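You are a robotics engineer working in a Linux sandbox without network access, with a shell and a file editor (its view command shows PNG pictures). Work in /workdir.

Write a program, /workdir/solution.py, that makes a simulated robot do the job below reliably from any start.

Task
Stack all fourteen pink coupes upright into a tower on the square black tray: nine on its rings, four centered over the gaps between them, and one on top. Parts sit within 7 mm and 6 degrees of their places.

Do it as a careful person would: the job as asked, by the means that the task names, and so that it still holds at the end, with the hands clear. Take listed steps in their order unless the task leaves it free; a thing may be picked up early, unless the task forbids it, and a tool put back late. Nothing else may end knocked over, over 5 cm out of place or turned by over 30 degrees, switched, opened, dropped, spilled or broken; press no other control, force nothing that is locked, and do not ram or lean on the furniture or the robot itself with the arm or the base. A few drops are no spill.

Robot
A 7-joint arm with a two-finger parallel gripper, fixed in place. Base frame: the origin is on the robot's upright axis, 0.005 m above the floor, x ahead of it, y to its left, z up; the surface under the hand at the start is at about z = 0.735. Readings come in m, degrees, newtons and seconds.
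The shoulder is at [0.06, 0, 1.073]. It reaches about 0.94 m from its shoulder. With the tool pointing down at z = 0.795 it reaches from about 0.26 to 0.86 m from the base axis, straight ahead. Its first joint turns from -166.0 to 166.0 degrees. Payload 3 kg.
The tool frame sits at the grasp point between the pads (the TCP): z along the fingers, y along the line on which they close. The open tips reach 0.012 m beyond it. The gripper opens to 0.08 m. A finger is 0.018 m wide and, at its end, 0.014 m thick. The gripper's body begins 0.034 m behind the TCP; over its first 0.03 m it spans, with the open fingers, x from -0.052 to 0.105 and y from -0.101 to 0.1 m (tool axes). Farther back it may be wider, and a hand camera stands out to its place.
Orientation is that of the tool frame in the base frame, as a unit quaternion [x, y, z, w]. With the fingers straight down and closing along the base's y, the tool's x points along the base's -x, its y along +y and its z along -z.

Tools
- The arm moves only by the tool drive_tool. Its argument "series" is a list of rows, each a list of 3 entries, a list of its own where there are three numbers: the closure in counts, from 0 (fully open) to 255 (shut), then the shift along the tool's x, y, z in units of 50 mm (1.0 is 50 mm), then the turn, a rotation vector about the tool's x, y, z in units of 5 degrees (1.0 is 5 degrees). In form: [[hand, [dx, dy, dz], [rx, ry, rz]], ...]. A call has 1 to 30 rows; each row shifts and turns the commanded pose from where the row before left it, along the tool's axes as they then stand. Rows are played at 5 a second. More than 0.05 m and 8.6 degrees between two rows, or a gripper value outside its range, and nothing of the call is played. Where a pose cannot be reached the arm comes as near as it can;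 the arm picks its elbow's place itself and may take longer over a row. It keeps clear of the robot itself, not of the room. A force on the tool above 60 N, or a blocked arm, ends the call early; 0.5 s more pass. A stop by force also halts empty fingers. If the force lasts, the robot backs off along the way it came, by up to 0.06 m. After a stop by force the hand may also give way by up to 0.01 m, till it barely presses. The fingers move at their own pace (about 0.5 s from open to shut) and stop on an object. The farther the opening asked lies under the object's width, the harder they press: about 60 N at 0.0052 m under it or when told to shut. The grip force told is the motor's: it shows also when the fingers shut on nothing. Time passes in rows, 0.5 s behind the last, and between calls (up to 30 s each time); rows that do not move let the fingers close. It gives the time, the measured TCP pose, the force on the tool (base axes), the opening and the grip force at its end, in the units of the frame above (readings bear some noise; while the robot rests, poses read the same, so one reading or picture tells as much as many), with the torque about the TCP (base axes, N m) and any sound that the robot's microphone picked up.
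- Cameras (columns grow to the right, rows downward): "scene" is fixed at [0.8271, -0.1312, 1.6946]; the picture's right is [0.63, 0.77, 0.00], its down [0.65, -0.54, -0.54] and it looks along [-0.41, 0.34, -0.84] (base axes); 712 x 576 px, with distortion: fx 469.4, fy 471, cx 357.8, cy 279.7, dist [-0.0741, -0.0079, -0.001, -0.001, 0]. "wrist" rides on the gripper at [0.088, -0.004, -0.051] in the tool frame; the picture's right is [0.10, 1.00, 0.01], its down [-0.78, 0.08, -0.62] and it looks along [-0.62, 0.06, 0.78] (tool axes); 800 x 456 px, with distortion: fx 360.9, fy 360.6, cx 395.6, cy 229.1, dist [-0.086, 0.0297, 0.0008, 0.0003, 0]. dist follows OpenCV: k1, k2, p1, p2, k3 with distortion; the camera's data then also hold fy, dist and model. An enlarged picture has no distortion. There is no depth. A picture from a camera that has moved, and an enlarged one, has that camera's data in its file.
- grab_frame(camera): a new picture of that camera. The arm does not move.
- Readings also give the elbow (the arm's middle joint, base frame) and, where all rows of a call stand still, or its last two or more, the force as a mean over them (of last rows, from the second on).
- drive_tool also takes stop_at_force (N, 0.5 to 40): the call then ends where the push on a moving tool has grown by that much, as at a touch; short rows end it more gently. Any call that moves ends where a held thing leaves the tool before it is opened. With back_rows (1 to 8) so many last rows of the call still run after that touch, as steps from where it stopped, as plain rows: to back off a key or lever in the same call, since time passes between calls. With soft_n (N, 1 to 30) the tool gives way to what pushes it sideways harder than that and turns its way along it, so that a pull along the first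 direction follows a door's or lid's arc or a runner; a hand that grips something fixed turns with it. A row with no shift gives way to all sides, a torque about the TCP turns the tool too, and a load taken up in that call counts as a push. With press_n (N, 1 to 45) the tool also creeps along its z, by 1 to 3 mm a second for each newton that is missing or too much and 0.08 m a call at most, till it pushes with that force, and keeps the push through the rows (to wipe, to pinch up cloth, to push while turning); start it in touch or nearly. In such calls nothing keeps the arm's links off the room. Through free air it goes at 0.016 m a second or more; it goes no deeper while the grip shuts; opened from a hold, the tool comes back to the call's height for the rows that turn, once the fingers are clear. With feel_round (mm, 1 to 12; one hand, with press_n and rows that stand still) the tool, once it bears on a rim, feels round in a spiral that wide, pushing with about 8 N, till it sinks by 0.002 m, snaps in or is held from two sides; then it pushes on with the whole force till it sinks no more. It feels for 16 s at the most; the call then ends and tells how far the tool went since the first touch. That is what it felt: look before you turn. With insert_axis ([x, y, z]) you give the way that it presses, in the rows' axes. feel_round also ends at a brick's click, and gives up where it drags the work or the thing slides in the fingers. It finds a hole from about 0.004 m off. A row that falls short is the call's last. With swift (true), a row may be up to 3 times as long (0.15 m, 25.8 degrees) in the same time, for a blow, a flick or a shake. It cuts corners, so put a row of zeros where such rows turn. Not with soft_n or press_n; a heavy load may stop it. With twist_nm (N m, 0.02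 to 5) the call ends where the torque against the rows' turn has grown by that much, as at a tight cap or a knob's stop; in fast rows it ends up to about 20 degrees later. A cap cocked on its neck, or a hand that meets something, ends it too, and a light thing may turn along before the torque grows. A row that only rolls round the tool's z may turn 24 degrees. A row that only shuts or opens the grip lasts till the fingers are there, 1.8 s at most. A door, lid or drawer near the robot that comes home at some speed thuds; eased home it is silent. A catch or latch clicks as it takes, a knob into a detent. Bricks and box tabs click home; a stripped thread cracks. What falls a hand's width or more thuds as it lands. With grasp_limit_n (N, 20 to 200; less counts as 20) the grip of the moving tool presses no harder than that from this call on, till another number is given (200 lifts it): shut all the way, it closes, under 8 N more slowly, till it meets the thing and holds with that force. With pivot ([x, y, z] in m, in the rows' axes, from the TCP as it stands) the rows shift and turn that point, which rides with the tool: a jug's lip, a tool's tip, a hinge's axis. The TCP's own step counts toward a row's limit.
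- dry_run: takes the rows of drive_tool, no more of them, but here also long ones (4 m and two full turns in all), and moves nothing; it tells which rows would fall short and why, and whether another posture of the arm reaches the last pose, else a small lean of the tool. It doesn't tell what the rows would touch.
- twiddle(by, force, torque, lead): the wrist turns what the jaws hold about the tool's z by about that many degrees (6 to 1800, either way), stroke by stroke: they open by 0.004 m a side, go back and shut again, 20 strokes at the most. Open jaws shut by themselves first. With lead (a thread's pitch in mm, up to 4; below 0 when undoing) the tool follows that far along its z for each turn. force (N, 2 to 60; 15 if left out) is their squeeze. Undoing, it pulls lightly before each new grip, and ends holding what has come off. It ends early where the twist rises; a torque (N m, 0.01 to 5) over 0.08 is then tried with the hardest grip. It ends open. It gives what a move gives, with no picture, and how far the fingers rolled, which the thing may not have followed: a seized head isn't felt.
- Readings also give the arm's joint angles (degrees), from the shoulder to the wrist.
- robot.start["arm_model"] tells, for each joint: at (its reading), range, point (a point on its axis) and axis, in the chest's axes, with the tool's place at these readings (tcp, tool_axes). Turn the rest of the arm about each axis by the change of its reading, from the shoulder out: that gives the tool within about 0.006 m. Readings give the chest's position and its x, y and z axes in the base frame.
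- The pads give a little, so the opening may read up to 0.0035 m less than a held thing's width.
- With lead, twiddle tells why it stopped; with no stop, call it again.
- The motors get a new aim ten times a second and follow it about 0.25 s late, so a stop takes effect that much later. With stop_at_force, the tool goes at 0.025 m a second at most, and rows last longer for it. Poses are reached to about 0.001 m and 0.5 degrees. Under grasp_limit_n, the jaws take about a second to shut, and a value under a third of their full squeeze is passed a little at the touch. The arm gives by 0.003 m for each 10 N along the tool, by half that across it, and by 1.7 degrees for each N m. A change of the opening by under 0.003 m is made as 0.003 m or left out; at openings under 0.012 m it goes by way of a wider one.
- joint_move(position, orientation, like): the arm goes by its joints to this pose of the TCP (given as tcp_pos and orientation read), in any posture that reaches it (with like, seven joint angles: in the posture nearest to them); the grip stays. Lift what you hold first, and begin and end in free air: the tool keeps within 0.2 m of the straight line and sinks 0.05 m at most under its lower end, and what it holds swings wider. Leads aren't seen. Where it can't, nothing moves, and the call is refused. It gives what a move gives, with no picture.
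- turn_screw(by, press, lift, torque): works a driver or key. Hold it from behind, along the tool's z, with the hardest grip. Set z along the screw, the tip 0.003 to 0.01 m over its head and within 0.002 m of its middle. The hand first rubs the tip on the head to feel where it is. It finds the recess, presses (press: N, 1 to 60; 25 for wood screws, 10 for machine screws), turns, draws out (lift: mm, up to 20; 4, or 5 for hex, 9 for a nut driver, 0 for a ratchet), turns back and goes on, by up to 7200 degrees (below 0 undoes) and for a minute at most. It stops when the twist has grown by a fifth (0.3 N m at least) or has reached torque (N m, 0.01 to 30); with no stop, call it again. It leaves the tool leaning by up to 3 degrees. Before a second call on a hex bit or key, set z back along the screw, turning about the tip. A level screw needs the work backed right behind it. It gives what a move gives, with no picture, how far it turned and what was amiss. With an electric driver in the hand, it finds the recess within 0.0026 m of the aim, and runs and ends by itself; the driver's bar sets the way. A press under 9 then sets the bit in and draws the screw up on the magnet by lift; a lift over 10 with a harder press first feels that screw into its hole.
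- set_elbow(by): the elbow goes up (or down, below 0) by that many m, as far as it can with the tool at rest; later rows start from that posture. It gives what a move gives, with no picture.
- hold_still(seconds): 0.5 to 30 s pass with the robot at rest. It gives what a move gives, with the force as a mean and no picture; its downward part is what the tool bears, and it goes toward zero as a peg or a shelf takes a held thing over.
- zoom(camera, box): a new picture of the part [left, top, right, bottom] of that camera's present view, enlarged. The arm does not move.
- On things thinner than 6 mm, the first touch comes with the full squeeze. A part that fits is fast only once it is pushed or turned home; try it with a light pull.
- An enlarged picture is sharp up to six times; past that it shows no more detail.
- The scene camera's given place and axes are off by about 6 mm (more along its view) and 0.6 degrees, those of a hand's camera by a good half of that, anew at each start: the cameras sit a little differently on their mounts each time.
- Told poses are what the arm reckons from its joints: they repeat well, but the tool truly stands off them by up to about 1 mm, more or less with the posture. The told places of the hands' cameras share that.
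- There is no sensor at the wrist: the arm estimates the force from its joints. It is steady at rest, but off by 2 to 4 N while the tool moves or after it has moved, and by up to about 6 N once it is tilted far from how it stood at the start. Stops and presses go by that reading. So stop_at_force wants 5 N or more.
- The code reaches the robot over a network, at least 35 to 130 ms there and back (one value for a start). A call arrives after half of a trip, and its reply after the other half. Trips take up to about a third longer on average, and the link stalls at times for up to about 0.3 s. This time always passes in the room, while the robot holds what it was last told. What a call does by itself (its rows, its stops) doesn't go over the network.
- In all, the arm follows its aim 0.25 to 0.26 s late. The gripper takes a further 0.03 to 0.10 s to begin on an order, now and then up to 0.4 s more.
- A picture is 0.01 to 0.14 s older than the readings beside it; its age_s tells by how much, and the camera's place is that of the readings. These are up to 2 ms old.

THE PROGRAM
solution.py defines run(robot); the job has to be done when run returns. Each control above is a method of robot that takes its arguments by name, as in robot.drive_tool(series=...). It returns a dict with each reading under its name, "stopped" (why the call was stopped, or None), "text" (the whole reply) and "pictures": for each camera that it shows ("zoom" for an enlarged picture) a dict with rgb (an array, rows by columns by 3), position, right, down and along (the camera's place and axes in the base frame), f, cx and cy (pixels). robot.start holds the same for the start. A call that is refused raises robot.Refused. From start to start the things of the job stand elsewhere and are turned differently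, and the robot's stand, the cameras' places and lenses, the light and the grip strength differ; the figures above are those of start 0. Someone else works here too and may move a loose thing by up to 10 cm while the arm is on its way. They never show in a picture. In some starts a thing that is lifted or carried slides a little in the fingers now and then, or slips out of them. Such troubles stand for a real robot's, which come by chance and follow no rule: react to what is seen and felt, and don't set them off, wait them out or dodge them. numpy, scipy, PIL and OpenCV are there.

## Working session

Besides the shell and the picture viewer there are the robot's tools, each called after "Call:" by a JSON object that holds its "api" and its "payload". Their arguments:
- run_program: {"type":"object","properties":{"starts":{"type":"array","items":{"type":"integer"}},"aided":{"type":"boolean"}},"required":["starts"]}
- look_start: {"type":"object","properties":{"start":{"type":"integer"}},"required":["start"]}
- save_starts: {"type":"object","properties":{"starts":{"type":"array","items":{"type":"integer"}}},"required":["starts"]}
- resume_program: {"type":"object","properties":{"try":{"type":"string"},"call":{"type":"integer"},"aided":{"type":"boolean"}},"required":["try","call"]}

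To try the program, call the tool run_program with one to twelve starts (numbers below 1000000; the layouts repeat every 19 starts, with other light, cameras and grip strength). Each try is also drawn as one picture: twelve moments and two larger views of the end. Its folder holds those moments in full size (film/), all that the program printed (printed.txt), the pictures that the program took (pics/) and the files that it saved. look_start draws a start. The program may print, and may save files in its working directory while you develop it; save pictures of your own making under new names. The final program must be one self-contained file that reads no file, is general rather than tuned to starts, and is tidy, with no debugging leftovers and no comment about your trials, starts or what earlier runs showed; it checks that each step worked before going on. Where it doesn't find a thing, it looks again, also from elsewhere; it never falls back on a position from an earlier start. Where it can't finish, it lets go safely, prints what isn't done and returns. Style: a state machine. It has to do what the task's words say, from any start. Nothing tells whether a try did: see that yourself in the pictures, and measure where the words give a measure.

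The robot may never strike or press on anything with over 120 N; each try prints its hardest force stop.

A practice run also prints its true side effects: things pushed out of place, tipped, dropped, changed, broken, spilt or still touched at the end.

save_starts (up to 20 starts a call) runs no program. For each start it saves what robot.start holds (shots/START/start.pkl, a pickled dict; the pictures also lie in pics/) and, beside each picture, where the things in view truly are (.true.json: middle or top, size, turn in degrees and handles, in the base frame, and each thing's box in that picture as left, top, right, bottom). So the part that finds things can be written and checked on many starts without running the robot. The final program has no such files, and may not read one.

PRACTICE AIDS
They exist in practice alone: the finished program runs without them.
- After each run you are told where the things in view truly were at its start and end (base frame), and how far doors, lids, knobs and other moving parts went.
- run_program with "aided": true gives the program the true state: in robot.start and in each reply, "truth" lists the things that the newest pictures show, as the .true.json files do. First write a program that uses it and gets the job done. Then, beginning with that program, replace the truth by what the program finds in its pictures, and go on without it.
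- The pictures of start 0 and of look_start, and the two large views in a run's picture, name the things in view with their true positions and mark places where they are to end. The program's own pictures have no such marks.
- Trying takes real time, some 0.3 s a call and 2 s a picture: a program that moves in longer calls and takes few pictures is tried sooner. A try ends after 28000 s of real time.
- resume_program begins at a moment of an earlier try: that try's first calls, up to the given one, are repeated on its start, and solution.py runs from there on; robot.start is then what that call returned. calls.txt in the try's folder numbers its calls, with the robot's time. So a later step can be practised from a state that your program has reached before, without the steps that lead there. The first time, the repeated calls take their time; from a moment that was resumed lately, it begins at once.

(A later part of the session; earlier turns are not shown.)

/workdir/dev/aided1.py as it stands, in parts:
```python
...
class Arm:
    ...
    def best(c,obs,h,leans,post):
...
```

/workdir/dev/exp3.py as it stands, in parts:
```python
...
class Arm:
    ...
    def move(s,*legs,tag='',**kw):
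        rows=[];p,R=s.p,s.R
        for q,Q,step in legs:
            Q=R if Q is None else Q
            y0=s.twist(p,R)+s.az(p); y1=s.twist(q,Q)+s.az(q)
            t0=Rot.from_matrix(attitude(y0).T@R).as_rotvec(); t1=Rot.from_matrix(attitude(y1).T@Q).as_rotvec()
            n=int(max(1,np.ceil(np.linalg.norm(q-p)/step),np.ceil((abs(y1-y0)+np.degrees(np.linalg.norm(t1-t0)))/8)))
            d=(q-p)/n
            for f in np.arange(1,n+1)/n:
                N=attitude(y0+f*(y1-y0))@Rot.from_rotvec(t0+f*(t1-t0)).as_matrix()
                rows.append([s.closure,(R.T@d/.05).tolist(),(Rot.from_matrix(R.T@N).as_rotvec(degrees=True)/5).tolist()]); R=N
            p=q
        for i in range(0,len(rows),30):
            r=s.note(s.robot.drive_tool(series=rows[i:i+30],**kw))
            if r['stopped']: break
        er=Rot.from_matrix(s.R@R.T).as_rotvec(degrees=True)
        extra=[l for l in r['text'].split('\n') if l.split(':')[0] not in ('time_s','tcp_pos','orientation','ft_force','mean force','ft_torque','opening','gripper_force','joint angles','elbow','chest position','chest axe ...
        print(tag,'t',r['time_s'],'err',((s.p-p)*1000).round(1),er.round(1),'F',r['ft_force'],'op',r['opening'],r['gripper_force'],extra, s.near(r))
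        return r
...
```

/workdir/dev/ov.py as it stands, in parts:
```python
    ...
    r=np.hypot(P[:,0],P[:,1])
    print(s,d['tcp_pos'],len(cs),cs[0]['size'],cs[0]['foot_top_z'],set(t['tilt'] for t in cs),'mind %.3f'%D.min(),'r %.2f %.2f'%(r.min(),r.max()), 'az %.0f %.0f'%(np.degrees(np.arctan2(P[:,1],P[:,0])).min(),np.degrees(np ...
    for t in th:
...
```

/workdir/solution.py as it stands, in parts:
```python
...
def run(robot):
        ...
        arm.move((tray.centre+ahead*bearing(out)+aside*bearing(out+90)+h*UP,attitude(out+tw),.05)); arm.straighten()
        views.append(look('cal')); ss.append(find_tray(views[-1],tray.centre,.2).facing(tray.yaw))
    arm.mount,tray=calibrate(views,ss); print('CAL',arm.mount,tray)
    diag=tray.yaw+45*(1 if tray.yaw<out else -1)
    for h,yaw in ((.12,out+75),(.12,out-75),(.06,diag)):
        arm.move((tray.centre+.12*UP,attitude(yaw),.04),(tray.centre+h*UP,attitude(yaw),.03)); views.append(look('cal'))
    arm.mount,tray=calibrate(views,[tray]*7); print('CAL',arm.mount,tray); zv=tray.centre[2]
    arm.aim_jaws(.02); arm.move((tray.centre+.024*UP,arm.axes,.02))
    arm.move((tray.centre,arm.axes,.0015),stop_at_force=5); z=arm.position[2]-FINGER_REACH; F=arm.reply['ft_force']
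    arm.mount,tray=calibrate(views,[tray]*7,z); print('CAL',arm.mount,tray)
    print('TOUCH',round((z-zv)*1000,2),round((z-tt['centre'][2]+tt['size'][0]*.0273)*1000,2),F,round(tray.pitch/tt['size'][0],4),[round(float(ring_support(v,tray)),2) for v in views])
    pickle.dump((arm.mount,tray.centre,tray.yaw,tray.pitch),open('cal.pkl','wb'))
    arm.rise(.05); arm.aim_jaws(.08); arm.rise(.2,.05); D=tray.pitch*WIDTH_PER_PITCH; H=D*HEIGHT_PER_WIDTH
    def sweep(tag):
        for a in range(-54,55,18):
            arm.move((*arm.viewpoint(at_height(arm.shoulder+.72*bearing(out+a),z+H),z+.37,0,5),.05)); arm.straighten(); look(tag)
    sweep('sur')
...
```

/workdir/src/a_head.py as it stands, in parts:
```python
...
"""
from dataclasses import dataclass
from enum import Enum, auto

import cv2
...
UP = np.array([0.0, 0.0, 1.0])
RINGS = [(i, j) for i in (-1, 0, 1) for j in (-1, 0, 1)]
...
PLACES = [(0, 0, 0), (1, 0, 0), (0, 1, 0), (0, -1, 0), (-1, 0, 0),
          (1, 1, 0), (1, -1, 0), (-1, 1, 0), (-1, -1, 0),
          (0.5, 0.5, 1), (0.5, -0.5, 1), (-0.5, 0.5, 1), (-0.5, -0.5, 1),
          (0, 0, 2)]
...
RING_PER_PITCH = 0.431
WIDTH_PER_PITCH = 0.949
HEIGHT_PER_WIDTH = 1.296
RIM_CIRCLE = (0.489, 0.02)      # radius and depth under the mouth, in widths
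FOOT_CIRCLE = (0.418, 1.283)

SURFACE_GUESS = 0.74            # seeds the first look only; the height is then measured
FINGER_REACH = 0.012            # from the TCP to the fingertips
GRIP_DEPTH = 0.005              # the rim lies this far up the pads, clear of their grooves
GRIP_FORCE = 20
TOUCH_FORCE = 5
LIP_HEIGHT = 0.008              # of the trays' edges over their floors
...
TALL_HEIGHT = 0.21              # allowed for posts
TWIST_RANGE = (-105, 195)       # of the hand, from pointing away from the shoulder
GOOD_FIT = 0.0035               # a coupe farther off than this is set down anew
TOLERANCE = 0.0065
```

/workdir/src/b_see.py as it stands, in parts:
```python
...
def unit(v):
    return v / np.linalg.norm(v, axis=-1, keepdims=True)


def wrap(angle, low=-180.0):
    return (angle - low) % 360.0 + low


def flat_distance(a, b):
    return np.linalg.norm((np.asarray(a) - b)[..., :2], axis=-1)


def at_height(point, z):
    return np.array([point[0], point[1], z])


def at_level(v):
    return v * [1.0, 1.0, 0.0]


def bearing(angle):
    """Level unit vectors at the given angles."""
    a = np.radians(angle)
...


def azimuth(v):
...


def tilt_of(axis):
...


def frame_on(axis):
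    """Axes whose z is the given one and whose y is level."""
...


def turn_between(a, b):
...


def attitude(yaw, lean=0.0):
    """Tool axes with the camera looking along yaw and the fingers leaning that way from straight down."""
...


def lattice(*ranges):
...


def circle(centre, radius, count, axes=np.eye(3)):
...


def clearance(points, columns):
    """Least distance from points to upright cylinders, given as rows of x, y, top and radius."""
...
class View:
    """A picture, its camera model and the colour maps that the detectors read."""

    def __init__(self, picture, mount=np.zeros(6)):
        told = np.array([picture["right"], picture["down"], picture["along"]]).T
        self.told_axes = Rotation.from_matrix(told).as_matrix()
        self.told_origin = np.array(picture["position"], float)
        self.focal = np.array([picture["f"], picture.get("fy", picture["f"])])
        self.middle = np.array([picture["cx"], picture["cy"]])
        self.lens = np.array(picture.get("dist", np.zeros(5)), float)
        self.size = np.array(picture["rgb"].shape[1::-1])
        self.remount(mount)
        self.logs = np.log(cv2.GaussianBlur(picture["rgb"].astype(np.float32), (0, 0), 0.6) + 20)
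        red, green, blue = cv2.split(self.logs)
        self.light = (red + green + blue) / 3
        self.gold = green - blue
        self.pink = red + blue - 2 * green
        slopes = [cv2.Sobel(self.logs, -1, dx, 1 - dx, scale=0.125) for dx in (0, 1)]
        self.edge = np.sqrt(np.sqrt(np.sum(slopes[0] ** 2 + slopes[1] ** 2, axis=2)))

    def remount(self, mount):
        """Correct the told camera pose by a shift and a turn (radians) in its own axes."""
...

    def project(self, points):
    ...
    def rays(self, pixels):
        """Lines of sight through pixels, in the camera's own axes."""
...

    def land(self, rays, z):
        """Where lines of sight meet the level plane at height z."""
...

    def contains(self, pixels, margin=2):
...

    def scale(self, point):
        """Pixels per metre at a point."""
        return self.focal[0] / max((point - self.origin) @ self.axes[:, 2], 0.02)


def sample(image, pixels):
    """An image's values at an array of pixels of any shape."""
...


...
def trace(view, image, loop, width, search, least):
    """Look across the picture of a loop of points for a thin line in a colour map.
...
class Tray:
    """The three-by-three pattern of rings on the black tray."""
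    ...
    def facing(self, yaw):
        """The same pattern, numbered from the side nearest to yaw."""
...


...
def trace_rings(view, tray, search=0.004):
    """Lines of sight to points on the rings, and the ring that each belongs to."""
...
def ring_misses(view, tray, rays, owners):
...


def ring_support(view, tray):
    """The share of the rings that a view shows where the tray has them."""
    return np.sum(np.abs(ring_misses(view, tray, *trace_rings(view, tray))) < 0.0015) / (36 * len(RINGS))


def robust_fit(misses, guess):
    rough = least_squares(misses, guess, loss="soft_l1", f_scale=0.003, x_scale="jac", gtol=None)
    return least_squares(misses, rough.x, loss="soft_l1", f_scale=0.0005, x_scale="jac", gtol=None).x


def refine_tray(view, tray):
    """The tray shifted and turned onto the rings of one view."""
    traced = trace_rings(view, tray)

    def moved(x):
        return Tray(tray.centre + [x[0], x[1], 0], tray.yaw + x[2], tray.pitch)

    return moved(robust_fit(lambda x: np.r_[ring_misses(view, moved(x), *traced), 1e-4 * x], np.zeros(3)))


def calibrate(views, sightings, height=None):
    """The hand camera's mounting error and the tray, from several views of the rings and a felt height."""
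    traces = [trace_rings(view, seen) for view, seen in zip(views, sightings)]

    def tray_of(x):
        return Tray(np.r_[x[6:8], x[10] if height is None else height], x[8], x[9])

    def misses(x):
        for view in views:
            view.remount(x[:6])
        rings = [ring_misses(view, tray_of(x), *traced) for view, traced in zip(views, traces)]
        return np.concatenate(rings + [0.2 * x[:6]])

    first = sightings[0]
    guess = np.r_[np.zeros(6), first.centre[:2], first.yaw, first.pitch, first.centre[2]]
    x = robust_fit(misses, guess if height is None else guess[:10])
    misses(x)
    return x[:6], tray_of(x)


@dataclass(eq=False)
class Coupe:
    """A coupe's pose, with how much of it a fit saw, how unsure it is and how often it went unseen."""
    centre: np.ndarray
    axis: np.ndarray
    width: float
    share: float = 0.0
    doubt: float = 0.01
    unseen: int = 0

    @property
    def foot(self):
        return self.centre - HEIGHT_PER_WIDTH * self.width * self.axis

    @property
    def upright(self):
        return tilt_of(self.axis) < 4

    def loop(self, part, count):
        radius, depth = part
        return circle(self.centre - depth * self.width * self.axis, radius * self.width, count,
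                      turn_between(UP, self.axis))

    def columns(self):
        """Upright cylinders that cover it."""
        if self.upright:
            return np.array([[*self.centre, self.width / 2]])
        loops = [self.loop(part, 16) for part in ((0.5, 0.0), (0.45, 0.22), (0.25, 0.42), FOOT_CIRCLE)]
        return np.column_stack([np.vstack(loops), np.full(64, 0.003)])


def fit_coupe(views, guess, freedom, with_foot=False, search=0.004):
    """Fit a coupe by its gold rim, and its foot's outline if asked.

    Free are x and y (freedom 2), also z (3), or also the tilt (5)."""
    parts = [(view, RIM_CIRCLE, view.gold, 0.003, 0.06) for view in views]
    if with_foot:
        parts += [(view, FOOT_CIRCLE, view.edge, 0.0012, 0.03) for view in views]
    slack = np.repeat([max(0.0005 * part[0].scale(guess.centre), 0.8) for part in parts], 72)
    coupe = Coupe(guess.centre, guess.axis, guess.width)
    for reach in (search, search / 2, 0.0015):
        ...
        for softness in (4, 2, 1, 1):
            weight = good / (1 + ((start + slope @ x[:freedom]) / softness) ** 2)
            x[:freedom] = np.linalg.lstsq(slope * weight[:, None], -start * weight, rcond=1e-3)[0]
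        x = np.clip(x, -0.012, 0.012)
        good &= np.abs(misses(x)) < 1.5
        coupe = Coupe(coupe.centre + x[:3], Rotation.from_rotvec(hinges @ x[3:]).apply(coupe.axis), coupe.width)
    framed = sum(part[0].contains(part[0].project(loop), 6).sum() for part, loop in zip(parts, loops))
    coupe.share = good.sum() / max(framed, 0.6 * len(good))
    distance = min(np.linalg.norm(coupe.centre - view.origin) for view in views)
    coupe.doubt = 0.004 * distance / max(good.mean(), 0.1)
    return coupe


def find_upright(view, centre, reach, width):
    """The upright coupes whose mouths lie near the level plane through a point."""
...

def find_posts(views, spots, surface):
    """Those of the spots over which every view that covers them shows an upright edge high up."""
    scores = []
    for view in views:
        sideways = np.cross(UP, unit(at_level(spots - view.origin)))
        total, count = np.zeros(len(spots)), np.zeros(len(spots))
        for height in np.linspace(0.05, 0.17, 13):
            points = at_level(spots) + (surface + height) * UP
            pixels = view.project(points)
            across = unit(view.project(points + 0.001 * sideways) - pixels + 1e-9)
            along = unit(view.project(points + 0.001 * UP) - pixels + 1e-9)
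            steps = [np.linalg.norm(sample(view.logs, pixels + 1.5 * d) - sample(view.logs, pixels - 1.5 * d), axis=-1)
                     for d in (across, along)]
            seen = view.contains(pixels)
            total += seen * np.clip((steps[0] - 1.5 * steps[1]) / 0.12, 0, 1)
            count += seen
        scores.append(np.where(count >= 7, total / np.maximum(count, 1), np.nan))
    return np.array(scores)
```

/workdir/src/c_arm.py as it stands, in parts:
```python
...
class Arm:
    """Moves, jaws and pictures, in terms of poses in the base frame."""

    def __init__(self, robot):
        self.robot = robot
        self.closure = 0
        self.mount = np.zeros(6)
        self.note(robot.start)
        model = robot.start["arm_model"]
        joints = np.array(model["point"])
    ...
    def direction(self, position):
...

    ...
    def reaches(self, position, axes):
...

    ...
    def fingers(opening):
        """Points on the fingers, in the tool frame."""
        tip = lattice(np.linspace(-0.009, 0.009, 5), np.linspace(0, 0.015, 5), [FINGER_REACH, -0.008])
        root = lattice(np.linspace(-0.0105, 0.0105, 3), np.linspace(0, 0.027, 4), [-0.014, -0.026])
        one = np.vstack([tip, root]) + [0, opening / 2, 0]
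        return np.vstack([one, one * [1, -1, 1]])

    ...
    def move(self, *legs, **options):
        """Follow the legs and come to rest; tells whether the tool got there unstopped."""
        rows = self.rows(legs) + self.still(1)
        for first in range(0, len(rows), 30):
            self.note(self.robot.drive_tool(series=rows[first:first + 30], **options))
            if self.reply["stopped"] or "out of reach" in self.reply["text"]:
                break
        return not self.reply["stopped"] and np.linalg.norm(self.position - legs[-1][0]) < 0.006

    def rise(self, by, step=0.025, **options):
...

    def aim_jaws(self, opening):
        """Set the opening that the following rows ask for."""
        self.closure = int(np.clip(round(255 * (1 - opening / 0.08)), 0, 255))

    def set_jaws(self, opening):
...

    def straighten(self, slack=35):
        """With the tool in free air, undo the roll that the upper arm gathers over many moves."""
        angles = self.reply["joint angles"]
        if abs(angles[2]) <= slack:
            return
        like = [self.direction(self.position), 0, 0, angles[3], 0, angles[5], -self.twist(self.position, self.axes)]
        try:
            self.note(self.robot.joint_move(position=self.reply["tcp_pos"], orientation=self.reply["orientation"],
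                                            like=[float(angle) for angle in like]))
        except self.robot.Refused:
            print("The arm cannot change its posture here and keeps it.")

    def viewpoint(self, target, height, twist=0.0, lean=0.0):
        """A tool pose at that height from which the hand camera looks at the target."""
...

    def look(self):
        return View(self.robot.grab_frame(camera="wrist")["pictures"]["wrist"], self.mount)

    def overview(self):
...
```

View /workdir/dev/m.png

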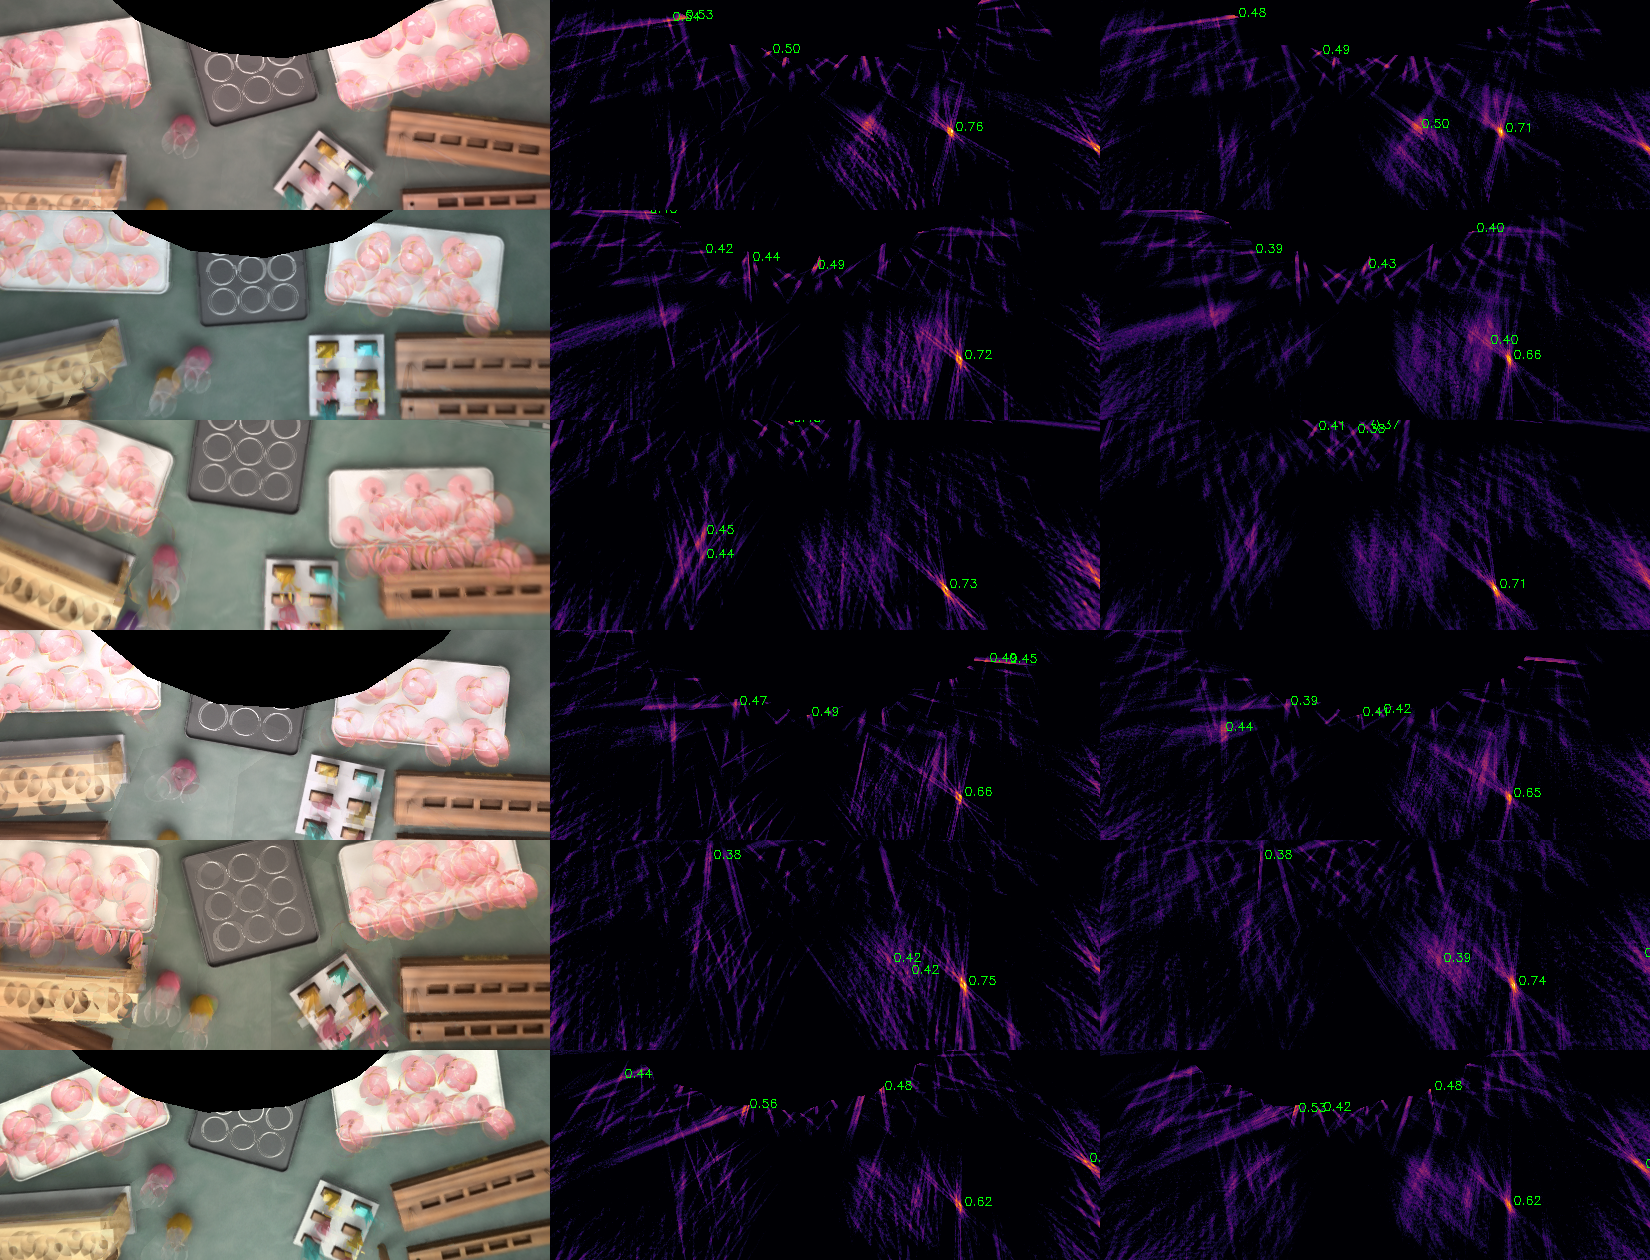

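```bash
cd /workdir/src && python3 - <<'EOF'
import re
s=open('b_see.py').read()

# View: occlusion
s=s.replace('''    def scale(self, point):
        """Pixels per metre at a point."""
        return self.focal[0] / max((point - self.origin) @ self.axes[:, 2], 0.02)
''','''    def depth(self, points):
        return (points - self.origin) @ self.axes[:, 2]

    def scale(self, point):
        """Pixels per metre at a point."""
        return self.focal[0] / max(self.depth(point), 0.02)

    def outline(self, solids):
        """A mask of convex solids, each given as points on it."""
        mask = np.zeros(self.size[::-1], np.uint8)
        for solid in solids:
            pixels = np.clip(self.project(solid), -3000, 3000).round().astype(np.int32)
            if self.contains(pixels).any():
                cv2.fillConvexPoly(mask, cv2.convexHull(pixels), 1)
        return mask

    def shows(self, points, solids):
        """Which points of a thing are in the picture, and behind neither the hand nor a nearer solid."""
        distance = np.linalg.norm(points.mean(axis=0) - self.origin)
        nearer = [solid for solid in solids if np.linalg.norm(solid.mean(axis=0) - self.origin) < distance]
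        pixels = self.project(points)
        return self.contains(pixels, 6) & (sample(self.outline(nearer + self.hand), pixels) == 0)
''')
s=s.replace('''    def __init__(self, picture, mount=np.zeros(6)):
''','''    def __init__(self, picture, mount=np.zeros(6), hand=()):
''')
s=s.replace('''        self.remount(mount)
        self.logs''','''        self.hand = list(hand)
        self.remount(mount)
        self.logs''')

a=s.index('def ring_support'); b=s.index('def robust_fit')
s=s[:a]+'''def ring_support(views, tray, solids=()):
    """How many points of the rings the views show where the tray has them, and how many they should show."""
    there = due = 0
    for view, ring in product(views, RINGS):
        loop = circle(tray.spot(*ring), RING_PER_PITCH * tray.pitch, 36)
        found, _, good = trace(view, view.light, loop, 0.0018, 0.004, 0.2)
        close = flat_distance(view.land(view.rays(found), tray.centre[2]), loop) < 0.002
        shown = view.shows(loop, solids)
        there, due = there + np.sum(shown & good & close), due + np.sum(shown)
    return there, due


'''+s[b:]

a=s.index('def refine_tray'); b=s.index('def calibrate')
s=s[:a]+'''def refine_tray(views, tray):
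    """The tray shifted and turned onto the rings that the views show."""
    traces = [trace_rings(view, tray) for view in views]

    def moved(x):
        return Tray(tray.centre + [x[0], x[1], 0], tray.yaw + x[2], tray.pitch)

    def misses(x):
        return np.concatenate([ring_misses(view, moved(x), *traced) for view, traced in zip(views, traces)]
                              + [1e-4 * x])

    return moved(robust_fit(misses, np.zeros(3)))


'''+s[b:]
s=s.replace("return np.concatenate(rings + [0.2 * x[:6]])","return np.concatenate(rings + [0.05 * x[:6]] * 25)")

a=s.index('@dataclass(eq=False)\nclass Coupe'); b=s.index('def fit_coupe')
s=s[:a]+'''@dataclass(eq=False)
class Coupe:
    """A coupe's pose and size, and the share of its outline that a fit found."""
    centre: np.ndarray
    axis: np.ndarray
    width: float
    share: float = 0.0

    @property
    def foot(self):
        return self.centre - HEIGHT_PER_WIDTH * self.width * self.axis

    @property
    def upright(self):
        return tilt_of(self.axis) < 4

    def levelled(self):
        return replace(self, axis=UP) if self.upright else self

    def shifted(self, by):
        return replace(self, centre=self.centre + by)

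    def out_of(self, position, axes):
        """From the frame of a tool at that pose to the base frame."""
        return replace(self, centre=position + axes @ self.centre, axis=axes @ self.axis)

    def into(self, position, axes):
        """From the base frame to that of a tool at that pose."""
        return replace(self, centre=(self.centre - position) @ axes, axis=self.axis @ axes)

    def distance(self, other):
        return np.linalg.norm(self.centre - other.centre)

    def carries(self, other):
        """Whether the other stands or lies on its mouth."""
        ends = np.array([other.foot, other.centre])
        return (other.centre[2] > self.centre[2] + 0.25 * self.width and self.upright
                and np.any(flat_distance(ends, self.centre) < 0.88 * self.width))

    def loop(self, part, count):
        radius, depth = part
        return circle(self.centre - depth * self.width * self.axis, radius * self.width, count, frame_on(self.axis))

    def solids(self):
        """Points on its bowl, its stem and its foot."""
        return [np.vstack([self.loop(part, 16) for part in parts]) for parts in (BOWL, STEM, FOOT)]

    def columns(self):
        """Upright cylinders that cover it."""
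        if self.upright:
            return np.array([[*self.centre, self.width / 2]])
        points = np.vstack(self.solids())
        return np.column_stack([points, np.full(len(points), 0.003)])


def solids_of(coupes):
    return [solid for coupe in coupes for solid in coupe.solids()]


'''+s[b:]
s=s.replace('''    distance = min(np.linalg.norm(coupe.centre - view.origin) for view in views)
    coupe.doubt = 0.004 * distance / max(good.mean(), 0.1)
''','')
a=s.index('def find_posts')
s=s[:a]+'''def confirm(views, guess):
    """A coupe fitted in the views that show it best."""
    fits = [(fit_coupe([view], guess, 3), view) for view in views if view.contains(view.project(guess.centre))]
    fits = sorted((pair for pair in fits if pair[0].share > 0.4), key=lambda pair: -pair[0].share)[:3]
    if len(fits) < 2:
        return fit_coupe([fits[0][1]], guess, 2) if fits else replace(guess, share=0.0)
    return fit_coupe([view for _, view in fits], guess, 5).levelled()


def find_posts(views, spots):
    """Those of the spots over which the views agree on a tall upright edge."""
    votes, voters = np.zeros(len(spots)), np.zeros(len(spots))
    for view in views:
        sideways = np.cross(UP, unit(at_level(spots - view.origin)))
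        hand = view.outline(view.hand)
        edges, count = np.zeros(len(spots)), np.zeros(len(spots))
        for height in np.linspace(0.05, 0.17, 13):
            points = spots + height * UP
            pixels = view.project(points)
            steps = [1.5 * unit(view.project(points + 0.001 * way) - pixels + 1e-9) for way in (sideways, UP)]
            across, along = (np.linalg.norm(sample(view.logs, pixels + step) - sample(view.logs, pixels - step),
                                            axis=-1) for step in steps)
            seen = view.contains(pixels) & (sample(hand, pixels) == 0)
            edges += seen * np.clip((across - 1.5 * along) / 0.12, 0, 1)
            count += seen
        votes += (count >= 7) * np.log(0.02 + edges / np.maximum(count, 1))
        voters += count >= 7
    return spots[(voters >= 2) & (votes - 0.5 > voters * np.log(0.55))]
'''
open('b_see.py','w').write(s)

s=open('a_head.py').read()
s=s.replace('''from dataclasses import dataclass
from enum import Enum, auto
''','''from collections import Counter
from dataclasses import dataclass, replace
from enum import Enum, auto
from itertools import product
''')
s=s.replace('''FOOT_CIRCLE = (0.418, 1.283)
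''','''FOOT_CIRCLE = (0.418, 1.283)
BOWL = [(0.5, 0.0), (0.46, 0.2), (0.32, 0.39), (0.1, 0.48)]
STEM = [(0.06, 0.48), (0.06, 0.72), (0.06, 0.96), (0.06, 1.2)]
FOOT = [(0.1, 1.2), FOOT_CIRCLE]
''')
s=s.replace('''GRIP_FORCE = 20
''','''GRIP_PLAY = 0.012               # of the open jaws over a coupe's width, to take it
RELEASE_PLAY = 0.008            # and to let it go
GRIP_FORCE = 20
''')
s=s.replace('''TWIST_RANGE =''','''TRAVEL_HEIGHT = 0.19            # of the TCP, with the gripper's body above the posts
SURVEY_HEIGHT = 0.37
TWIST_RANGE =''')
open('a_head.py','w').write(s)

s=open('c_arm.py').read()
s=s.replace('''        """Points on the fingers, in the tool frame."""''','''        """Points on each of the two fingers, in the tool frame."""''')
s=s.replace("return np.vstack([one, one * [1, -1, 1]])","return [one, one * [1, -1, 1]]")
s=s.replace('''    def look(self):
        return View(self.robot.grab_frame(camera="wrist")["pictures"]["wrist"], self.mount)
''','''    def look(self, load=()):
        """A picture from the hand, which knows what the fingers and their load hide."""
        hand = [solid @ self.axes.T + self.position for solid in self.fingers(self.opening) + list(load)]
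        return View(self.robot.grab_frame(camera="wrist")["pictures"]["wrist"], self.mount, hand)
''')
s=s.replace('''    def aim_jaws(self''','''    def feel(self, position, axes, step=0.002):
        """Creep toward a pose; tells whether a touch ended the move."""
        self.move((position, axes, step), stop_at_force=TOUCH_FORCE)
        return bool(self.reply["stopped"])

    def aim_jaws(self''')
s=s.replace('''    def straighten(self, slack=35):
        """With the tool in free air, undo the roll that the upper arm gathers over many moves."""
        angles = self.reply["joint angles"]
        if abs(angles[2]) <= slack:
            return
''','''    def straighten(self, height):
        """Undo the roll that the upper arm gathers over many moves, with the tool at least that high."""
        if abs(self.reply["joint angles"][2]) <= 35:
            return
        if self.position[2] < height:
            self.rise(height - self.position[2])
        angles = self.reply["joint angles"]
''')
open('c_arm.py','w').write(s)
EOF
cat > d_task.py <<'EOF'


# ------------------------------------------------------------------- table

def pose_for(hold, coupe, axes):
    """The tool pose, turned least from the given axes, that brings a coupe held like this onto that one."""
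    axes = turn_between(axes @ hold.axis, coupe.axis) @ axes
    return coupe.centre - axes @ hold.centre, axes


class Table:
    """What is known of the tray, the coupes that are not in the hand, and the things around them."""

    def __init__(self, tray):
        self.tray = tray
        self.floor = tray.centre[2]
        self.width = WIDTH_PER_PITCH * tray.pitch
        self.height = HEIGHT_PER_WIDTH * self.width
        self.coupes = []
        self.stands = []
        self.posts = np.zeros((0, 4))

    def level(self, tier):
        return self.floor + (tier + 1) * self.height

    def ideal(self, place):
        return Coupe(at_height(self.tray.spot(*place[:2]), self.level(place[2])), UP, self.width)

    def others(self, coupe):
        return [other for other in self.coupes if other is not coupe]

    def buried(self, coupe):
        return any(coupe.carries(other) for other in self.coupes)

    def intrudes(self, coupe):
        """Whether a coupe is where the tower or the fingers need room."""
        rings = np.array([self.tray.spot(*ring) for ring in RINGS])
        return clearance(rings, coupe.columns()) < self.width / 2 + 0.012

    def obstacles(self, without=None):
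        return np.vstack([self.posts] + [coupe.columns() for coupe in self.others(without)])

    def top(self):
        return max([self.level(0)] + [coupe.columns()[:, 2].max() for coupe in self.coupes])

    def contradicted(self, view, point):
        """Whether a view shows that the tray or the coupes near a point are no longer as known."""
        there, due = ring_support([view], self.tray, solids_of(self.coupes))
        if flat_distance(point, self.tray.centre) < 0.15 and due > 40 and there < 0.45 * due:
            return True
        for coupe in self.coupes:
            if flat_distance(coupe.centre, point) > 0.12 or unit(view.origin - coupe.centre) @ coupe.axis < 0.5:
                continue
            if view.shows(coupe.loop(RIM_CIRCLE, 36), solids_of(self.others(coupe))).mean() > 0.7:
                seen = fit_coupe([view], coupe, 2)
                if seen.share < 0.3 or seen.distance(coupe) > 0.005:
                    return True
        return any(all(seen.distance(coupe) > 0.008 for coupe in self.coupes)
                   for seen in find_upright(view, at_height(point, self.level(0)), 0.14, self.width))

    def track_tray(self, views):
        """Find the tray anew if its rings are no longer where they were; tells whether it has moved."""
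        views = sorted(views, key=lambda view: flat_distance(view.origin, self.tray.centre))[:3]
        found = [find_tray(view, self.tray.centre, 0.26, [self.tray.pitch]) for view in views]
        found = [refine_tray(views, tray.facing(self.tray.yaw)) for tray in found if tray]
        support = [ring_support(views, tray)[0] for tray in found]
        if not found or max(support) < 1.25 * ring_support(views, self.tray)[0] + 20:
            return False
        self.tray = found[np.argmax(support)]
        return True

    def take_stock(self, views):
        """List the coupes anew from a round of views; tells whether anything has changed."""
        known, guesses = self.coupes, list(self.coupes)
        for view, tier in product(views, range(3)):
            middle = view.land(UP[None], self.level(tier))[0]
            guesses += [seen for seen in find_upright(view, middle, 0.32 - 0.08 * tier, self.width)
                        if all(seen.distance(guess) > 0.003 for guess in guesses)]
        self.coupes = []
        for seen in sorted((confirm(views, guess) for guess in guesses), key=lambda seen: -seen.share):
            if seen.share > 0.45 and self.vacant(seen):
                self.coupes.append(next((old for old in known if old.distance(seen) < 0.0025), seen))
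        for old in sorted(known, key=lambda old: -old.centre[2]):
            if self.buried(old) and self.vacant(old):
                self.coupes.append(old)
        return set(known) != set(self.coupes)

    def vacant(self, coupe):
        return all(coupe.distance(other) > 0.6 * self.width for other in self.coupes)

    def map_surroundings(self, views):
        """Note where a coupe can be stood aside, and the tall things that the hand has to avoid."""
        self.stands = [coupe for coupe in self.coupes if coupe.upright and not self.intrudes(coupe)]
        centres = np.array([coupe.centre for coupe in self.coupes] + [self.tray.spot(*ring) for ring in RINGS])
        low, high = centres.min(axis=0) - 0.2, centres.max(axis=0) + 0.2
        spots = lattice(np.arange(low[0], high[0], 0.003), np.arange(low[1], high[1], 0.003), [self.floor])
        nearest = flat_distance(spots[:, None], centres).min(axis=1)
        posts = find_posts(views, spots[(nearest > 0.075) & (nearest < 0.2)])
        self.posts = np.column_stack([posts + TALL_HEIGHT * UP, np.full(len(posts), 0.004)])


# ---------------------------------------------------------------- planning

@dataclass
class Step:
    """One end of a transfer: the coupe's pose there, how it sits in the hand, and the tool's axes."""
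    coupe: Coupe
    hold: Coupe
    axes: np.ndarray
    merit: float
    place: tuple = None

    @property
    def pose(self):
        return pose_for(self.hold, self.coupe, self.axes)


class Planner:
    """Chooses which coupe goes where, and how the hand has to stand to touch nothing else."""

    def __init__(self, arm, table):
        self.arm, self.table = arm, table
        self.settings = Counter()
        self.setbacks = []

    def seats(self):
        """The places that are filled well enough, each with its coupe."""
        seats = {}
        for place, coupe in product(PLACES, self.table.coupes):
            miss = coupe.centre - self.table.ideal(place).centre
            final = self.table.buried(coupe) or self.settings[place] >= 3
            if (np.linalg.norm(miss[:2]) < (TOLERANCE if final else GOOD_FIT) and abs(miss[2]) < TOLERANCE
                    and coupe.upright and self.supported(place, seats)):
                seats[place] = coupe
        return seats

    @staticmethod
    def supported(place, seats):
        i, j, tier = place
        return tier == 0 or all((i + a, j + b, tier - 1) in seats for a, b in product((-0.5, 0.5), repeat=2))

    def travel_height(self, loaded):
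        hang = self.table.height + 0.008 if loaded else FINGER_REACH
        return max(self.table.floor + TRAVEL_HEIGHT, self.table.top() + hang + 0.018)

    def best_step(self, coupe, hold, play, obstacles):
        """The way to have the hand at a coupe that leaves it most room, or None."""
        obstacles = obstacles[flat_distance(obstacles[:, :3], coupe.centre) < 0.3]
        fingers, body = np.vstack(self.arm.fingers(coupe.width + play)), self.arm.body()
        high = self.travel_height(True)
        steps = []
        for spin in range(0, 360, 5):
            position, axes = pose_for(hold, coupe, frame_on(coupe.axis) @ attitude(spin))
            if not (self.arm.reaches(position, axes) and self.arm.reaches(at_height(position, high), axes)):
                continue
            tips = clearance(fingers @ axes.T + position, obstacles)
            bulk = clearance(body @ axes.T + position, obstacles)
            if tips < 0.0005 or bulk < 0.005:
                continue
            failed = sum(flat_distance(spot, position) < 0.02 and way @ axes[:, 1] > 0.95
                         for spot, way in self.setbacks)
            awry = abs(wrap(azimuth(axes[:, 1]) - 90 - self.arm.direction(self.table.tray.centre)))
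            merit = 1000 * min(tips, 0.007) + 200 * min(bulk, 0.02) - 0.012 * awry - 4 * failed
            steps.append(Step(coupe, hold, axes, merit))
        return max(steps, key=lambda step: step.merit, default=None)

    def picks(self, coupe):
        """Ways to take a coupe across its rim; the hand leans only where it must."""
        steps = []
        for lean in (0, 8, -8, 16, -16, 24, -24, 32, -32, 40, -40):
            hold = Coupe(-GRIP_DEPTH * UP, UP @ attitude(0, lean), coupe.width)
            step = self.best_step(coupe, hold, GRIP_PLAY, self.table.obstacles(coupe))
            if step:
                step.merit -= 0.25 * abs(lean) + 10 * flat_distance(coupe.centre, self.table.tray.centre)
                steps.append(step)
            if steps and lean <= 0:
                break
        return steps

    def seating(self, hold, taken=None):
        """The step that puts a held coupe on the first place that is ready for it, or None."""
        seats, obstacles = self.seats(), self.table.obstacles(taken)
        for place in PLACES:
            if place in seats or not self.supported(place, seats):
                continue
            goal = self.table.ideal(place)
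            for neighbour in (seats[other] for other in seats if other[2] == place[2]):
                squeeze = goal.width + 0.0015 - goal.distance(neighbour)
                goal = goal.shifted(np.clip(squeeze, 0, 0.002) * unit(at_level(goal.centre - neighbour.centre)))
            if clearance(goal.foot[None] + 0.6 * goal.width * UP, obstacles) > goal.width / 2 - 0.002:
                step = self.best_step(goal, hold, RELEASE_PLAY, obstacles)
                if step:
                    return replace(step, place=place)
        return None

    def parking(self, hold, taken=None):
        """The step that stands a held coupe aside, where it can be taken from straight above, or None."""
        obstacles = self.table.obstacles(taken)
        steps = [self.best_step(stand, hold, GRIP_PLAY, obstacles) for stand in self.table.stands
                 if clearance(stand.foot[None], obstacles) > stand.width / 2 + 0.01
                 and self.arm.reaches(1.05 * at_level(stand.centre) + stand.centre[2] * UP, attitude(45))]
        return max(filter(None, steps), key=lambda step: step.merit, default=None)

    def destination(self, hold, taken=None):
        return self.seating(hold, taken) or self.parking(hold, taken)

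    def next_pick(self):
        """The best coupe to move next; those in the tower's way come first."""
        seated = self.seats().values()
        loose = [coupe for coupe in self.table.coupes if coupe not in seated and not self.table.buried(coupe)]
        steps = [step for coupe in loose for step in self.picks(coupe)]
        for step in sorted(steps, key=lambda step: (not self.table.intrudes(step.coupe), -step.merit)):
            awkward = self.table.intrudes(step.coupe) or tilt_of(-step.hold.axis) > 1
            if self.seating(step.hold, step.coupe) or awkward and self.parking(step.hold, step.coupe):
                return step
        return None


# ----------------------------------------------------------- state machine

class State(Enum):
    FIND_TRAY = auto()
    CALIBRATE = auto()
    SURVEY = auto()
    CHOOSE = auto()
    APPROACH = auto()
    GRASP = auto()
    CARRY = auto()
    SET_DOWN = auto()
    RELEASE = auto()
    RECOVER = auto()
    FINISH = auto()
    DONE = auto()


VISIT_LIMITS = {State.FIND_TRAY: 6, State.SURVEY: 30, State.CHOOSE: 60, State.CARRY: 50}


class TowerBuilder:
    """Each state is the method of its name, and returns the state that follows."""

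    def __init__(self, robot):
        self.arm = Arm(robot)
        self.visits = Counter()
        self.sighting = self.table = self.planner = self.step = self.hold = None
        self.confirmed = False

    def run(self):
        state = State.FIND_TRAY
        while state is not State.DONE:
            self.visits[state] += 1
            if self.visits[state] > VISIT_LIMITS.get(state, np.inf):
                state = State.FINISH
            state = getattr(self, state.name.lower())()

    def look(self):
        return self.arm.look(self.hold.solids() if self.hold else ())

    def travel(self, position, axes):
        """Go up, across above everything, and down to a pose."""
        arm = self.arm
        height = self.planner.travel_height(self.hold is not None)
        return arm.move((at_height(arm.position, max(height, arm.position[2])), arm.axes, 0.025),
                        (at_height(position, max(height, position[2])), axes, 0.04 if self.hold else 0.05),
                        (position, axes, 0.03))

    def gripping(self):
        return abs(self.arm.opening - self.table.width + 0.001) < 0.004 and self.arm.reply["gripper_force"] > 5

    def disturbed(self, view):
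        """Whether things near the hand have moved, unless a survey has just ruled that out."""
        return not self.confirmed and self.table.contradicted(view, self.step.coupe.centre)

    def see_hold(self, view):
        """Measure how the coupe sits in the fingers; tells whether it was found there."""
        pose = self.arm.position, self.arm.axes
        guess = self.hold.out_of(*pose)
        seen = max((fit_coupe([view], guess.shifted(-slide * UP), 5, with_foot=True) for slide in (0, 0.004, 0.008)),
                   key=lambda seen: seen.share)
        if seen.share > 0.4:
            self.hold = seen.into(*pose)
        return seen.share > 0.4

    def find_tray(self):
        """Sight the rings with the scene camera, or else with the hand's as it goes round."""
        arm = self.arm
        middle = at_height(arm.shoulder, SURFACE_GUESS)
        arm.aim_jaws(0.08)
        arm.rise(max(SURFACE_GUESS + 0.3 - arm.position[2], 0))
        tray = find_tray(arm.overview(), middle, 0.95)
        start = arm.direction(arm.position)
        for turn in (0, 30, 60, -30, -60):
            if tray:
                break
            target = middle + 0.62 * bearing(start + turn)
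            arm.move((*arm.viewpoint(target, SURFACE_GUESS + SURVEY_HEIGHT), 0.05))
            tray = find_tray(arm.look(), target, 0.4) or find_tray(arm.overview(), middle, 0.95)
        if not tray:
            return State.FINISH
        self.sighting = tray.facing(arm.direction(tray.centre))
        return State.CALIBRATE

    def calibrate(self):
        """Measure the tray and the camera's mount from views all round the rings and one light touch."""
        arm, tray = self.arm, self.sighting
        views, sightings = [], []
        for height, twist, lean in ((0.33, 0, -10), (0.25, -80, 0), (0.25, 0, -25), (0.25, 90, 15)):
            arm.move((*arm.viewpoint(tray.centre, tray.centre[2] + height, twist, lean), 0.05))
            views.append(arm.look())
            seen = find_tray(views[-1], tray.centre, 0.24)
            if not seen:
                return State.FIND_TRAY
            tray = seen.facing(tray.yaw)
            sightings.append(tray)
        arm.mount, tray = calibrate(views, sightings)
        arm.straighten(tray.centre[2] + 0.3)
        for twist in (60, -60):
            axes = attitude(arm.direction(tray.centre) + twist)
            arm.move((at_height(tray.centre, arm.position[2]), axes, 0.04), (tray.centre + 0.12 * UP, axes, 0.03))
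            views.append(arm.look())
        if not rings_agree(views, tray):
            return State.FIND_TRAY
        arm.mount, tray = calibrate(views, [tray] * len(views))
        axes = attitude(arm.direction(tray.centre))
        arm.aim_jaws(0.02)
        arm.move((arm.position, axes, 0.03), (tray.centre + 0.04 * UP, axes, 0.02))
        touched = arm.feel(tray.centre, axes, 0.0015)
        floor = arm.position[2] - FINGER_REACH
        arm.rise(0.05)
        views.append(arm.look())
        if not touched or abs(floor - tray.centre[2]) > 0.006:
            return State.FIND_TRAY
        arm.mount, tray = calibrate(views, [tray] * len(views), floor)
        if not rings_agree(views, tray):
            return State.FIND_TRAY
        self.table = Table(tray)
        self.planner = Planner(arm, self.table)
        return State.SURVEY

    def survey(self):
        """Look along the table, and also nearer and farther while coupes are missing."""
        arm, table = self.arm, self.table
        ahead = arm.direction(table.tray.centre)
        views, changed = [], False
        for beyond in (0.03, -0.08, 0.16):
            side = np.copysign(1, (arm.position - table.tray.centre) @ bearing(ahead + 90))
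            for aside in np.linspace(0.45, -0.45, 7) * side:
                target = table.tray.centre + beyond * bearing(ahead) + aside * bearing(ahead + 90)
                self.travel(*arm.viewpoint(at_height(target, table.level(0)), table.floor + SURVEY_HEIGHT,
                                           lean=-20 if beyond < 0 else 0))
                arm.straighten(table.floor + SURVEY_HEIGHT - 0.02)
                views.append(self.look())
            changed |= table.track_tray(views)
            changed |= table.take_stock(views)
            if len(table.coupes) + bool(self.hold) >= len(PLACES):
                break
        if not table.stands:
            table.map_surroundings(views)
        self.confirmed = self.step is not None and not changed
        return State.CARRY if self.hold else State.CHOOSE

    def choose(self):
        if len(self.planner.seats()) == len(PLACES):
            return State.FINISH
        self.step = self.planner.next_pick()
        return State.APPROACH if self.step else State.FINISH

    def approach(self):
        """Come down over the coupe, and see from two heights that it stands still where it was."""
        arm, step = self.arm, self.step
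        arm.straighten(self.planner.travel_height(False) + 0.08)
        arm.aim_jaws(self.table.width + GRIP_PLAY)
        position, axes = step.pose
        if not self.travel(position + 0.08 * UP, axes):
            return State.RECOVER
        for above, allowed in ((0.025, 0.006), (None, 0.003)):
            view = self.look()
            seen = fit_coupe([view], step.coupe, 5, with_foot=True).levelled()
            if seen.share < 0.4 or seen.distance(step.coupe) > allowed or self.disturbed(view):
                return State.SURVEY
            step.coupe.centre, step.coupe.axis = seen.centre, seen.axis
            if step.coupe in self.planner.seats().values():
                return State.CHOOSE
            position, axes = step.pose
            if above and arm.feel(position + above * UP, axes, 0.005):
                return State.RECOVER
        return State.GRASP

    def grasp(self):
        arm, step = self.arm, self.step
        if arm.feel(*step.pose, 0.003):
            return State.RECOVER
        arm.set_jaws(0)
        if not self.gripping():
            return State.RECOVER
        self.table.coupes.remove(step.coupe)
        self.hold = step.hold
        return State.CARRY

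    def carry(self):
        self.step = self.planner.destination(self.hold)
        if not self.step:
            return State.FINISH
        position, axes = self.step.pose
        arrived = self.travel(at_height(position, self.planner.travel_height(True)), axes)
        return State.SET_DOWN if arrived and self.gripping() else State.RECOVER

    def set_down(self):
        """Lower the coupe by what the camera shows of it, till its foot is felt to stand."""
        arm, goal = self.arm, self.step.coupe
        for _ in range(5):
            view = self.look()
            if not self.see_hold(view) or self.disturbed(view):
                return State.RECOVER
            position, axes = pose_for(self.hold, goal, self.step.axes)
            above = arm.position[2] - position[2]
            if above > 0.01:
                arm.move((position + above * UP, axes, 0.01))
            if above > 0.04:
                if arm.feel(position + 0.025 * UP, axes, 0.005):
                    return State.RECOVER
            elif arm.feel(position - 0.008 * UP, axes) and abs(arm.position[2] - position[2]) < 0.003:
                return State.RELEASE if self.gripping() else State.RECOVER
            if not self.gripping():
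                break
        return State.RECOVER

    def release(self):
        """Open, slide the pads off the rim, and see that the coupe has stayed behind."""
        arm, table, step = self.arm, self.table, self.step
        position, axes = arm.position, arm.axes
        arm.set_jaws(table.width + RELEASE_PLAY)
        self.hold = self.step = None
        self.confirmed = False
        self.planner.settings[step.place] += 1
        for wipe in (0.003, 0.005, 0.007):
            arm.move((position - wipe * UP, axes, 0.003), (position + 0.02 * UP, axes, 0.006))
            view = self.look()
            stayed, clinging = (fit_coupe([view], step.coupe.shifted(lift * UP), 5, with_foot=True, search=0.006)
                                for lift in (0, 0.02))
            if stayed.share > clinging.share or clinging.share < 0.45:
                break
        if stayed.share < 0.4:
            return State.SURVEY
        table.coupes.append(stayed.levelled())
        tier_full = step.place and len(self.planner.seats()) in (9, 13, 14)
        return State.SURVEY if tier_full or stayed.distance(step.coupe) > GOOD_FIT else State.CHOOSE

    def recover(self):
        """After a slip, a bump or a miss: free the hand and look at everything again."""
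        arm = self.arm
        self.planner.setbacks.append((arm.position, arm.axes[:, 1]))
        if not self.gripping():
            self.hold = None
            arm.set_jaws(self.table.width + RELEASE_PLAY)
        return State.SURVEY

    def finish(self):
        """Leave nothing in the hand, take it clear, and tell what is not done."""
        arm = self.arm
        if not self.table:
            print("Not done: the tray was not found, so no coupe is stacked.")
            return State.DONE
        if self.hold:
            self.step = self.planner.parking(self.hold)
            if self.step:
                position, axes = self.step.pose
                self.travel(position + 0.03 * UP, axes)
            arm.feel(at_height(arm.position, self.table.floor), arm.axes)
            arm.set_jaws(self.table.width + RELEASE_PLAY)
            self.hold = None
        arm.rise(max(self.table.floor + SURVEY_HEIGHT - arm.position[2], 0))
        missing = len(PLACES) - len(self.planner.seats())
        print(f"Not done: {missing} of the tower's places lack an upright coupe." if missing else "The tower stands.")
        return State.DONE


def run(robot):
    TowerBuilder(robot).run()
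EOF
python3 - <<'EOF'
s=open('/workdir/src/b_see.py').read()
s=s.replace('''def robust_fit''','''def rings_agree(views, tray):
    """Whether every view shows the bare tray at this pose."""
    return all(there > 0.6 * due for there, due in (ring_support([view], tray) for view in views))


def robust_fit''')
open('/workdir/src/b_see.py','w').write(s)
EOF
cat > /workdir/dev/trace.py <<'EOF'


# ---- development trace (not part of the final program)
import pickle, builtins, time as _time, traceback
_LOG=open('log.txt','w'); _n=[0]
np.set_printoptions(precision=1,suppress=True,linewidth=200)
def _log(*a): builtins.print(*a,file=_LOG,flush=True)
def print(*a): _log(*a); builtins.print(*a)
def _c(c): return 'None' if c is None else '%s t%.0f s%.2f'%(np.round(c.centre*1000,1),tilt_of(c.axis),c.share)
def _pack(c): return None if c is None else (c.centre,c.axis,c.width)
class _Spy:
    def __init__(s,robot): s.r=robot; s.start=robot.start; s.Refused=robot.Refused; s.b=None
    def __getattr__(s,name):
        def call(**kw):
            r=getattr(s.r,name)(**kw); _n[0]+=1
            if name=='grab_frame':
                b=s.b; cam={k:v for k,v in r['pictures'][kw['camera']].items() if k!='rgb'}; t=b.table
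                pickle.dump(dict(cam=cam,camera=kw['camera'],p=b.arm.position,R=b.arm.axes,opening=b.arm.opening,mount=b.arm.mount,truth=r.get('truth'),state=b._state,hold=_pack(b.hold),
                    target=b.step and _pack(b.step.coupe),tray=t and (t.tray.centre,t.tray.yaw,t.tray.pitch),coupes=t and [_pack(c) for c in t.coupes]),open('v%03d.pkl'%_n[0],'wb'))
                _log('  #%d pic'%_n[0])
            elif name=='dry_run': _log('  #%d dry'%_n[0],r['text'][:200])
            else:
                odd=[l for l in r['text'].split('\n') if 'out of reach' in l or 'sound' in l.lower() or 'heard' in l]
                _log('  #%d %s t%.0f'%(_n[0],name[:5],r['time_s']),np.array(r['tcp_pos'])*1000,'F',r['ft_force'],'op',r['opening'],r['gripper_force'],'q',np.round(r['joint angles']).astype(int),(r['stopped'] or '')[:110],*odd)
            return r
        return call
def _wrap(cls,name,after):
    f=getattr(cls,name)
    def g(self,*a,**k):
        t=_time.process_time(); r=f(self,*a,**k); after(self,r,_time.process_time()-t,*a); return r
    setattr(cls,name,g)
def _state(name):
    f=getattr(TowerBuilder,name)
    def g(self):
        self._state=name; _log(name.upper()); return f(self)
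    setattr(TowerBuilder,name,g)
for _s in State:
    if _s is not State.DONE: _state(_s.name.lower())
_wrap(Table,'take_stock',lambda s,r,t,*a:_log('  STOCK',len(s.coupes),'changed',r,'cpu %.1f'%t,'|'.join(_c(c) for c in s.coupes)))
_wrap(Table,'track_tray',lambda s,r,t,*a:_log('  TRAY moved',r,s.tray.centre*1000,'%.1f %.2f'%(s.tray.yaw,s.tray.pitch*1000)))
_wrap(Table,'contradicted',lambda s,r,t,*a:r and _log('  CONTRADICTED'))
_wrap(Table,'map_surroundings',lambda s,r,t,*a:_log('  POSTS cpu %.1f'%t,len(s.posts),sorted({(int(p[0]*50)*2,int(p[1]*50)*2) for p in s.posts})))
_wrap(TowerBuilder,'see_hold',lambda s,r,t,*a:_log('  HOLD',r,s.hold.centre*1000,np.degrees(s.hold.axis[:2]),'%.2f'%s.hold.share))
for _m in ('next_pick','destination'):
    _wrap(Planner,_m,lambda s,r,t,*a,m=_m:_log('  '+m,'cpu %.1f'%t,r and (_c(r.coupe),r.place,'merit %.1f twist %.0f lean %.0f'%(r.merit,s.arm.twist(*r.pose),tilt_of(-r.axes[:,2])))))
_fit=fit_coupe
def fit_coupe(views,guess,freedom,with_foot=False,search=0.004):
    r=_fit(views,guess,freedom,with_foot,search)
    if with_foot and _B[0]._state in ('approach','release'): _log('  fit',_c(r),'d',(r.centre-guess.centre)*1000)
    return r
_cal=calibrate
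def calibrate(views,s,height=None):
    m,t=_cal(views,s,height); _log('  CAL',m*1000,t.centre*1000,'%.2f %.2f'%(t.yaw,t.pitch*1000),[ring_support([v],t)[0]*100//max(1,ring_support([v],t)[1])+0 for v in views].__repr__().replace('np.int64','')); return m,t
_B=[None]
def run(robot):
    spy=_Spy(robot); b=spy.b=_B[0]=TowerBuilder(spy)
    try: b.run()
    except Exception: print(traceback.format_exc()[-900:])
    builtins.print({k.name[:4]:v for k,v in b.visits.items()})
EOF
cat > /workdir/dev/mk.sh <<'EOF'
#!/bin/sh
cd /workdir && cat src/a_head.py src/b_see.py src/c_arm.py src/d_task.py "$@" > solution.py && python3 -m py_compile solution.py && python3 -c "import solution" && wc -l solution.py; rm -rf __pycache__
EOF
chmod +x /workdir/dev/mk.sh; /workdir/dev/mk.sh dev/trace.py
```

```text
1184 solution.py
```

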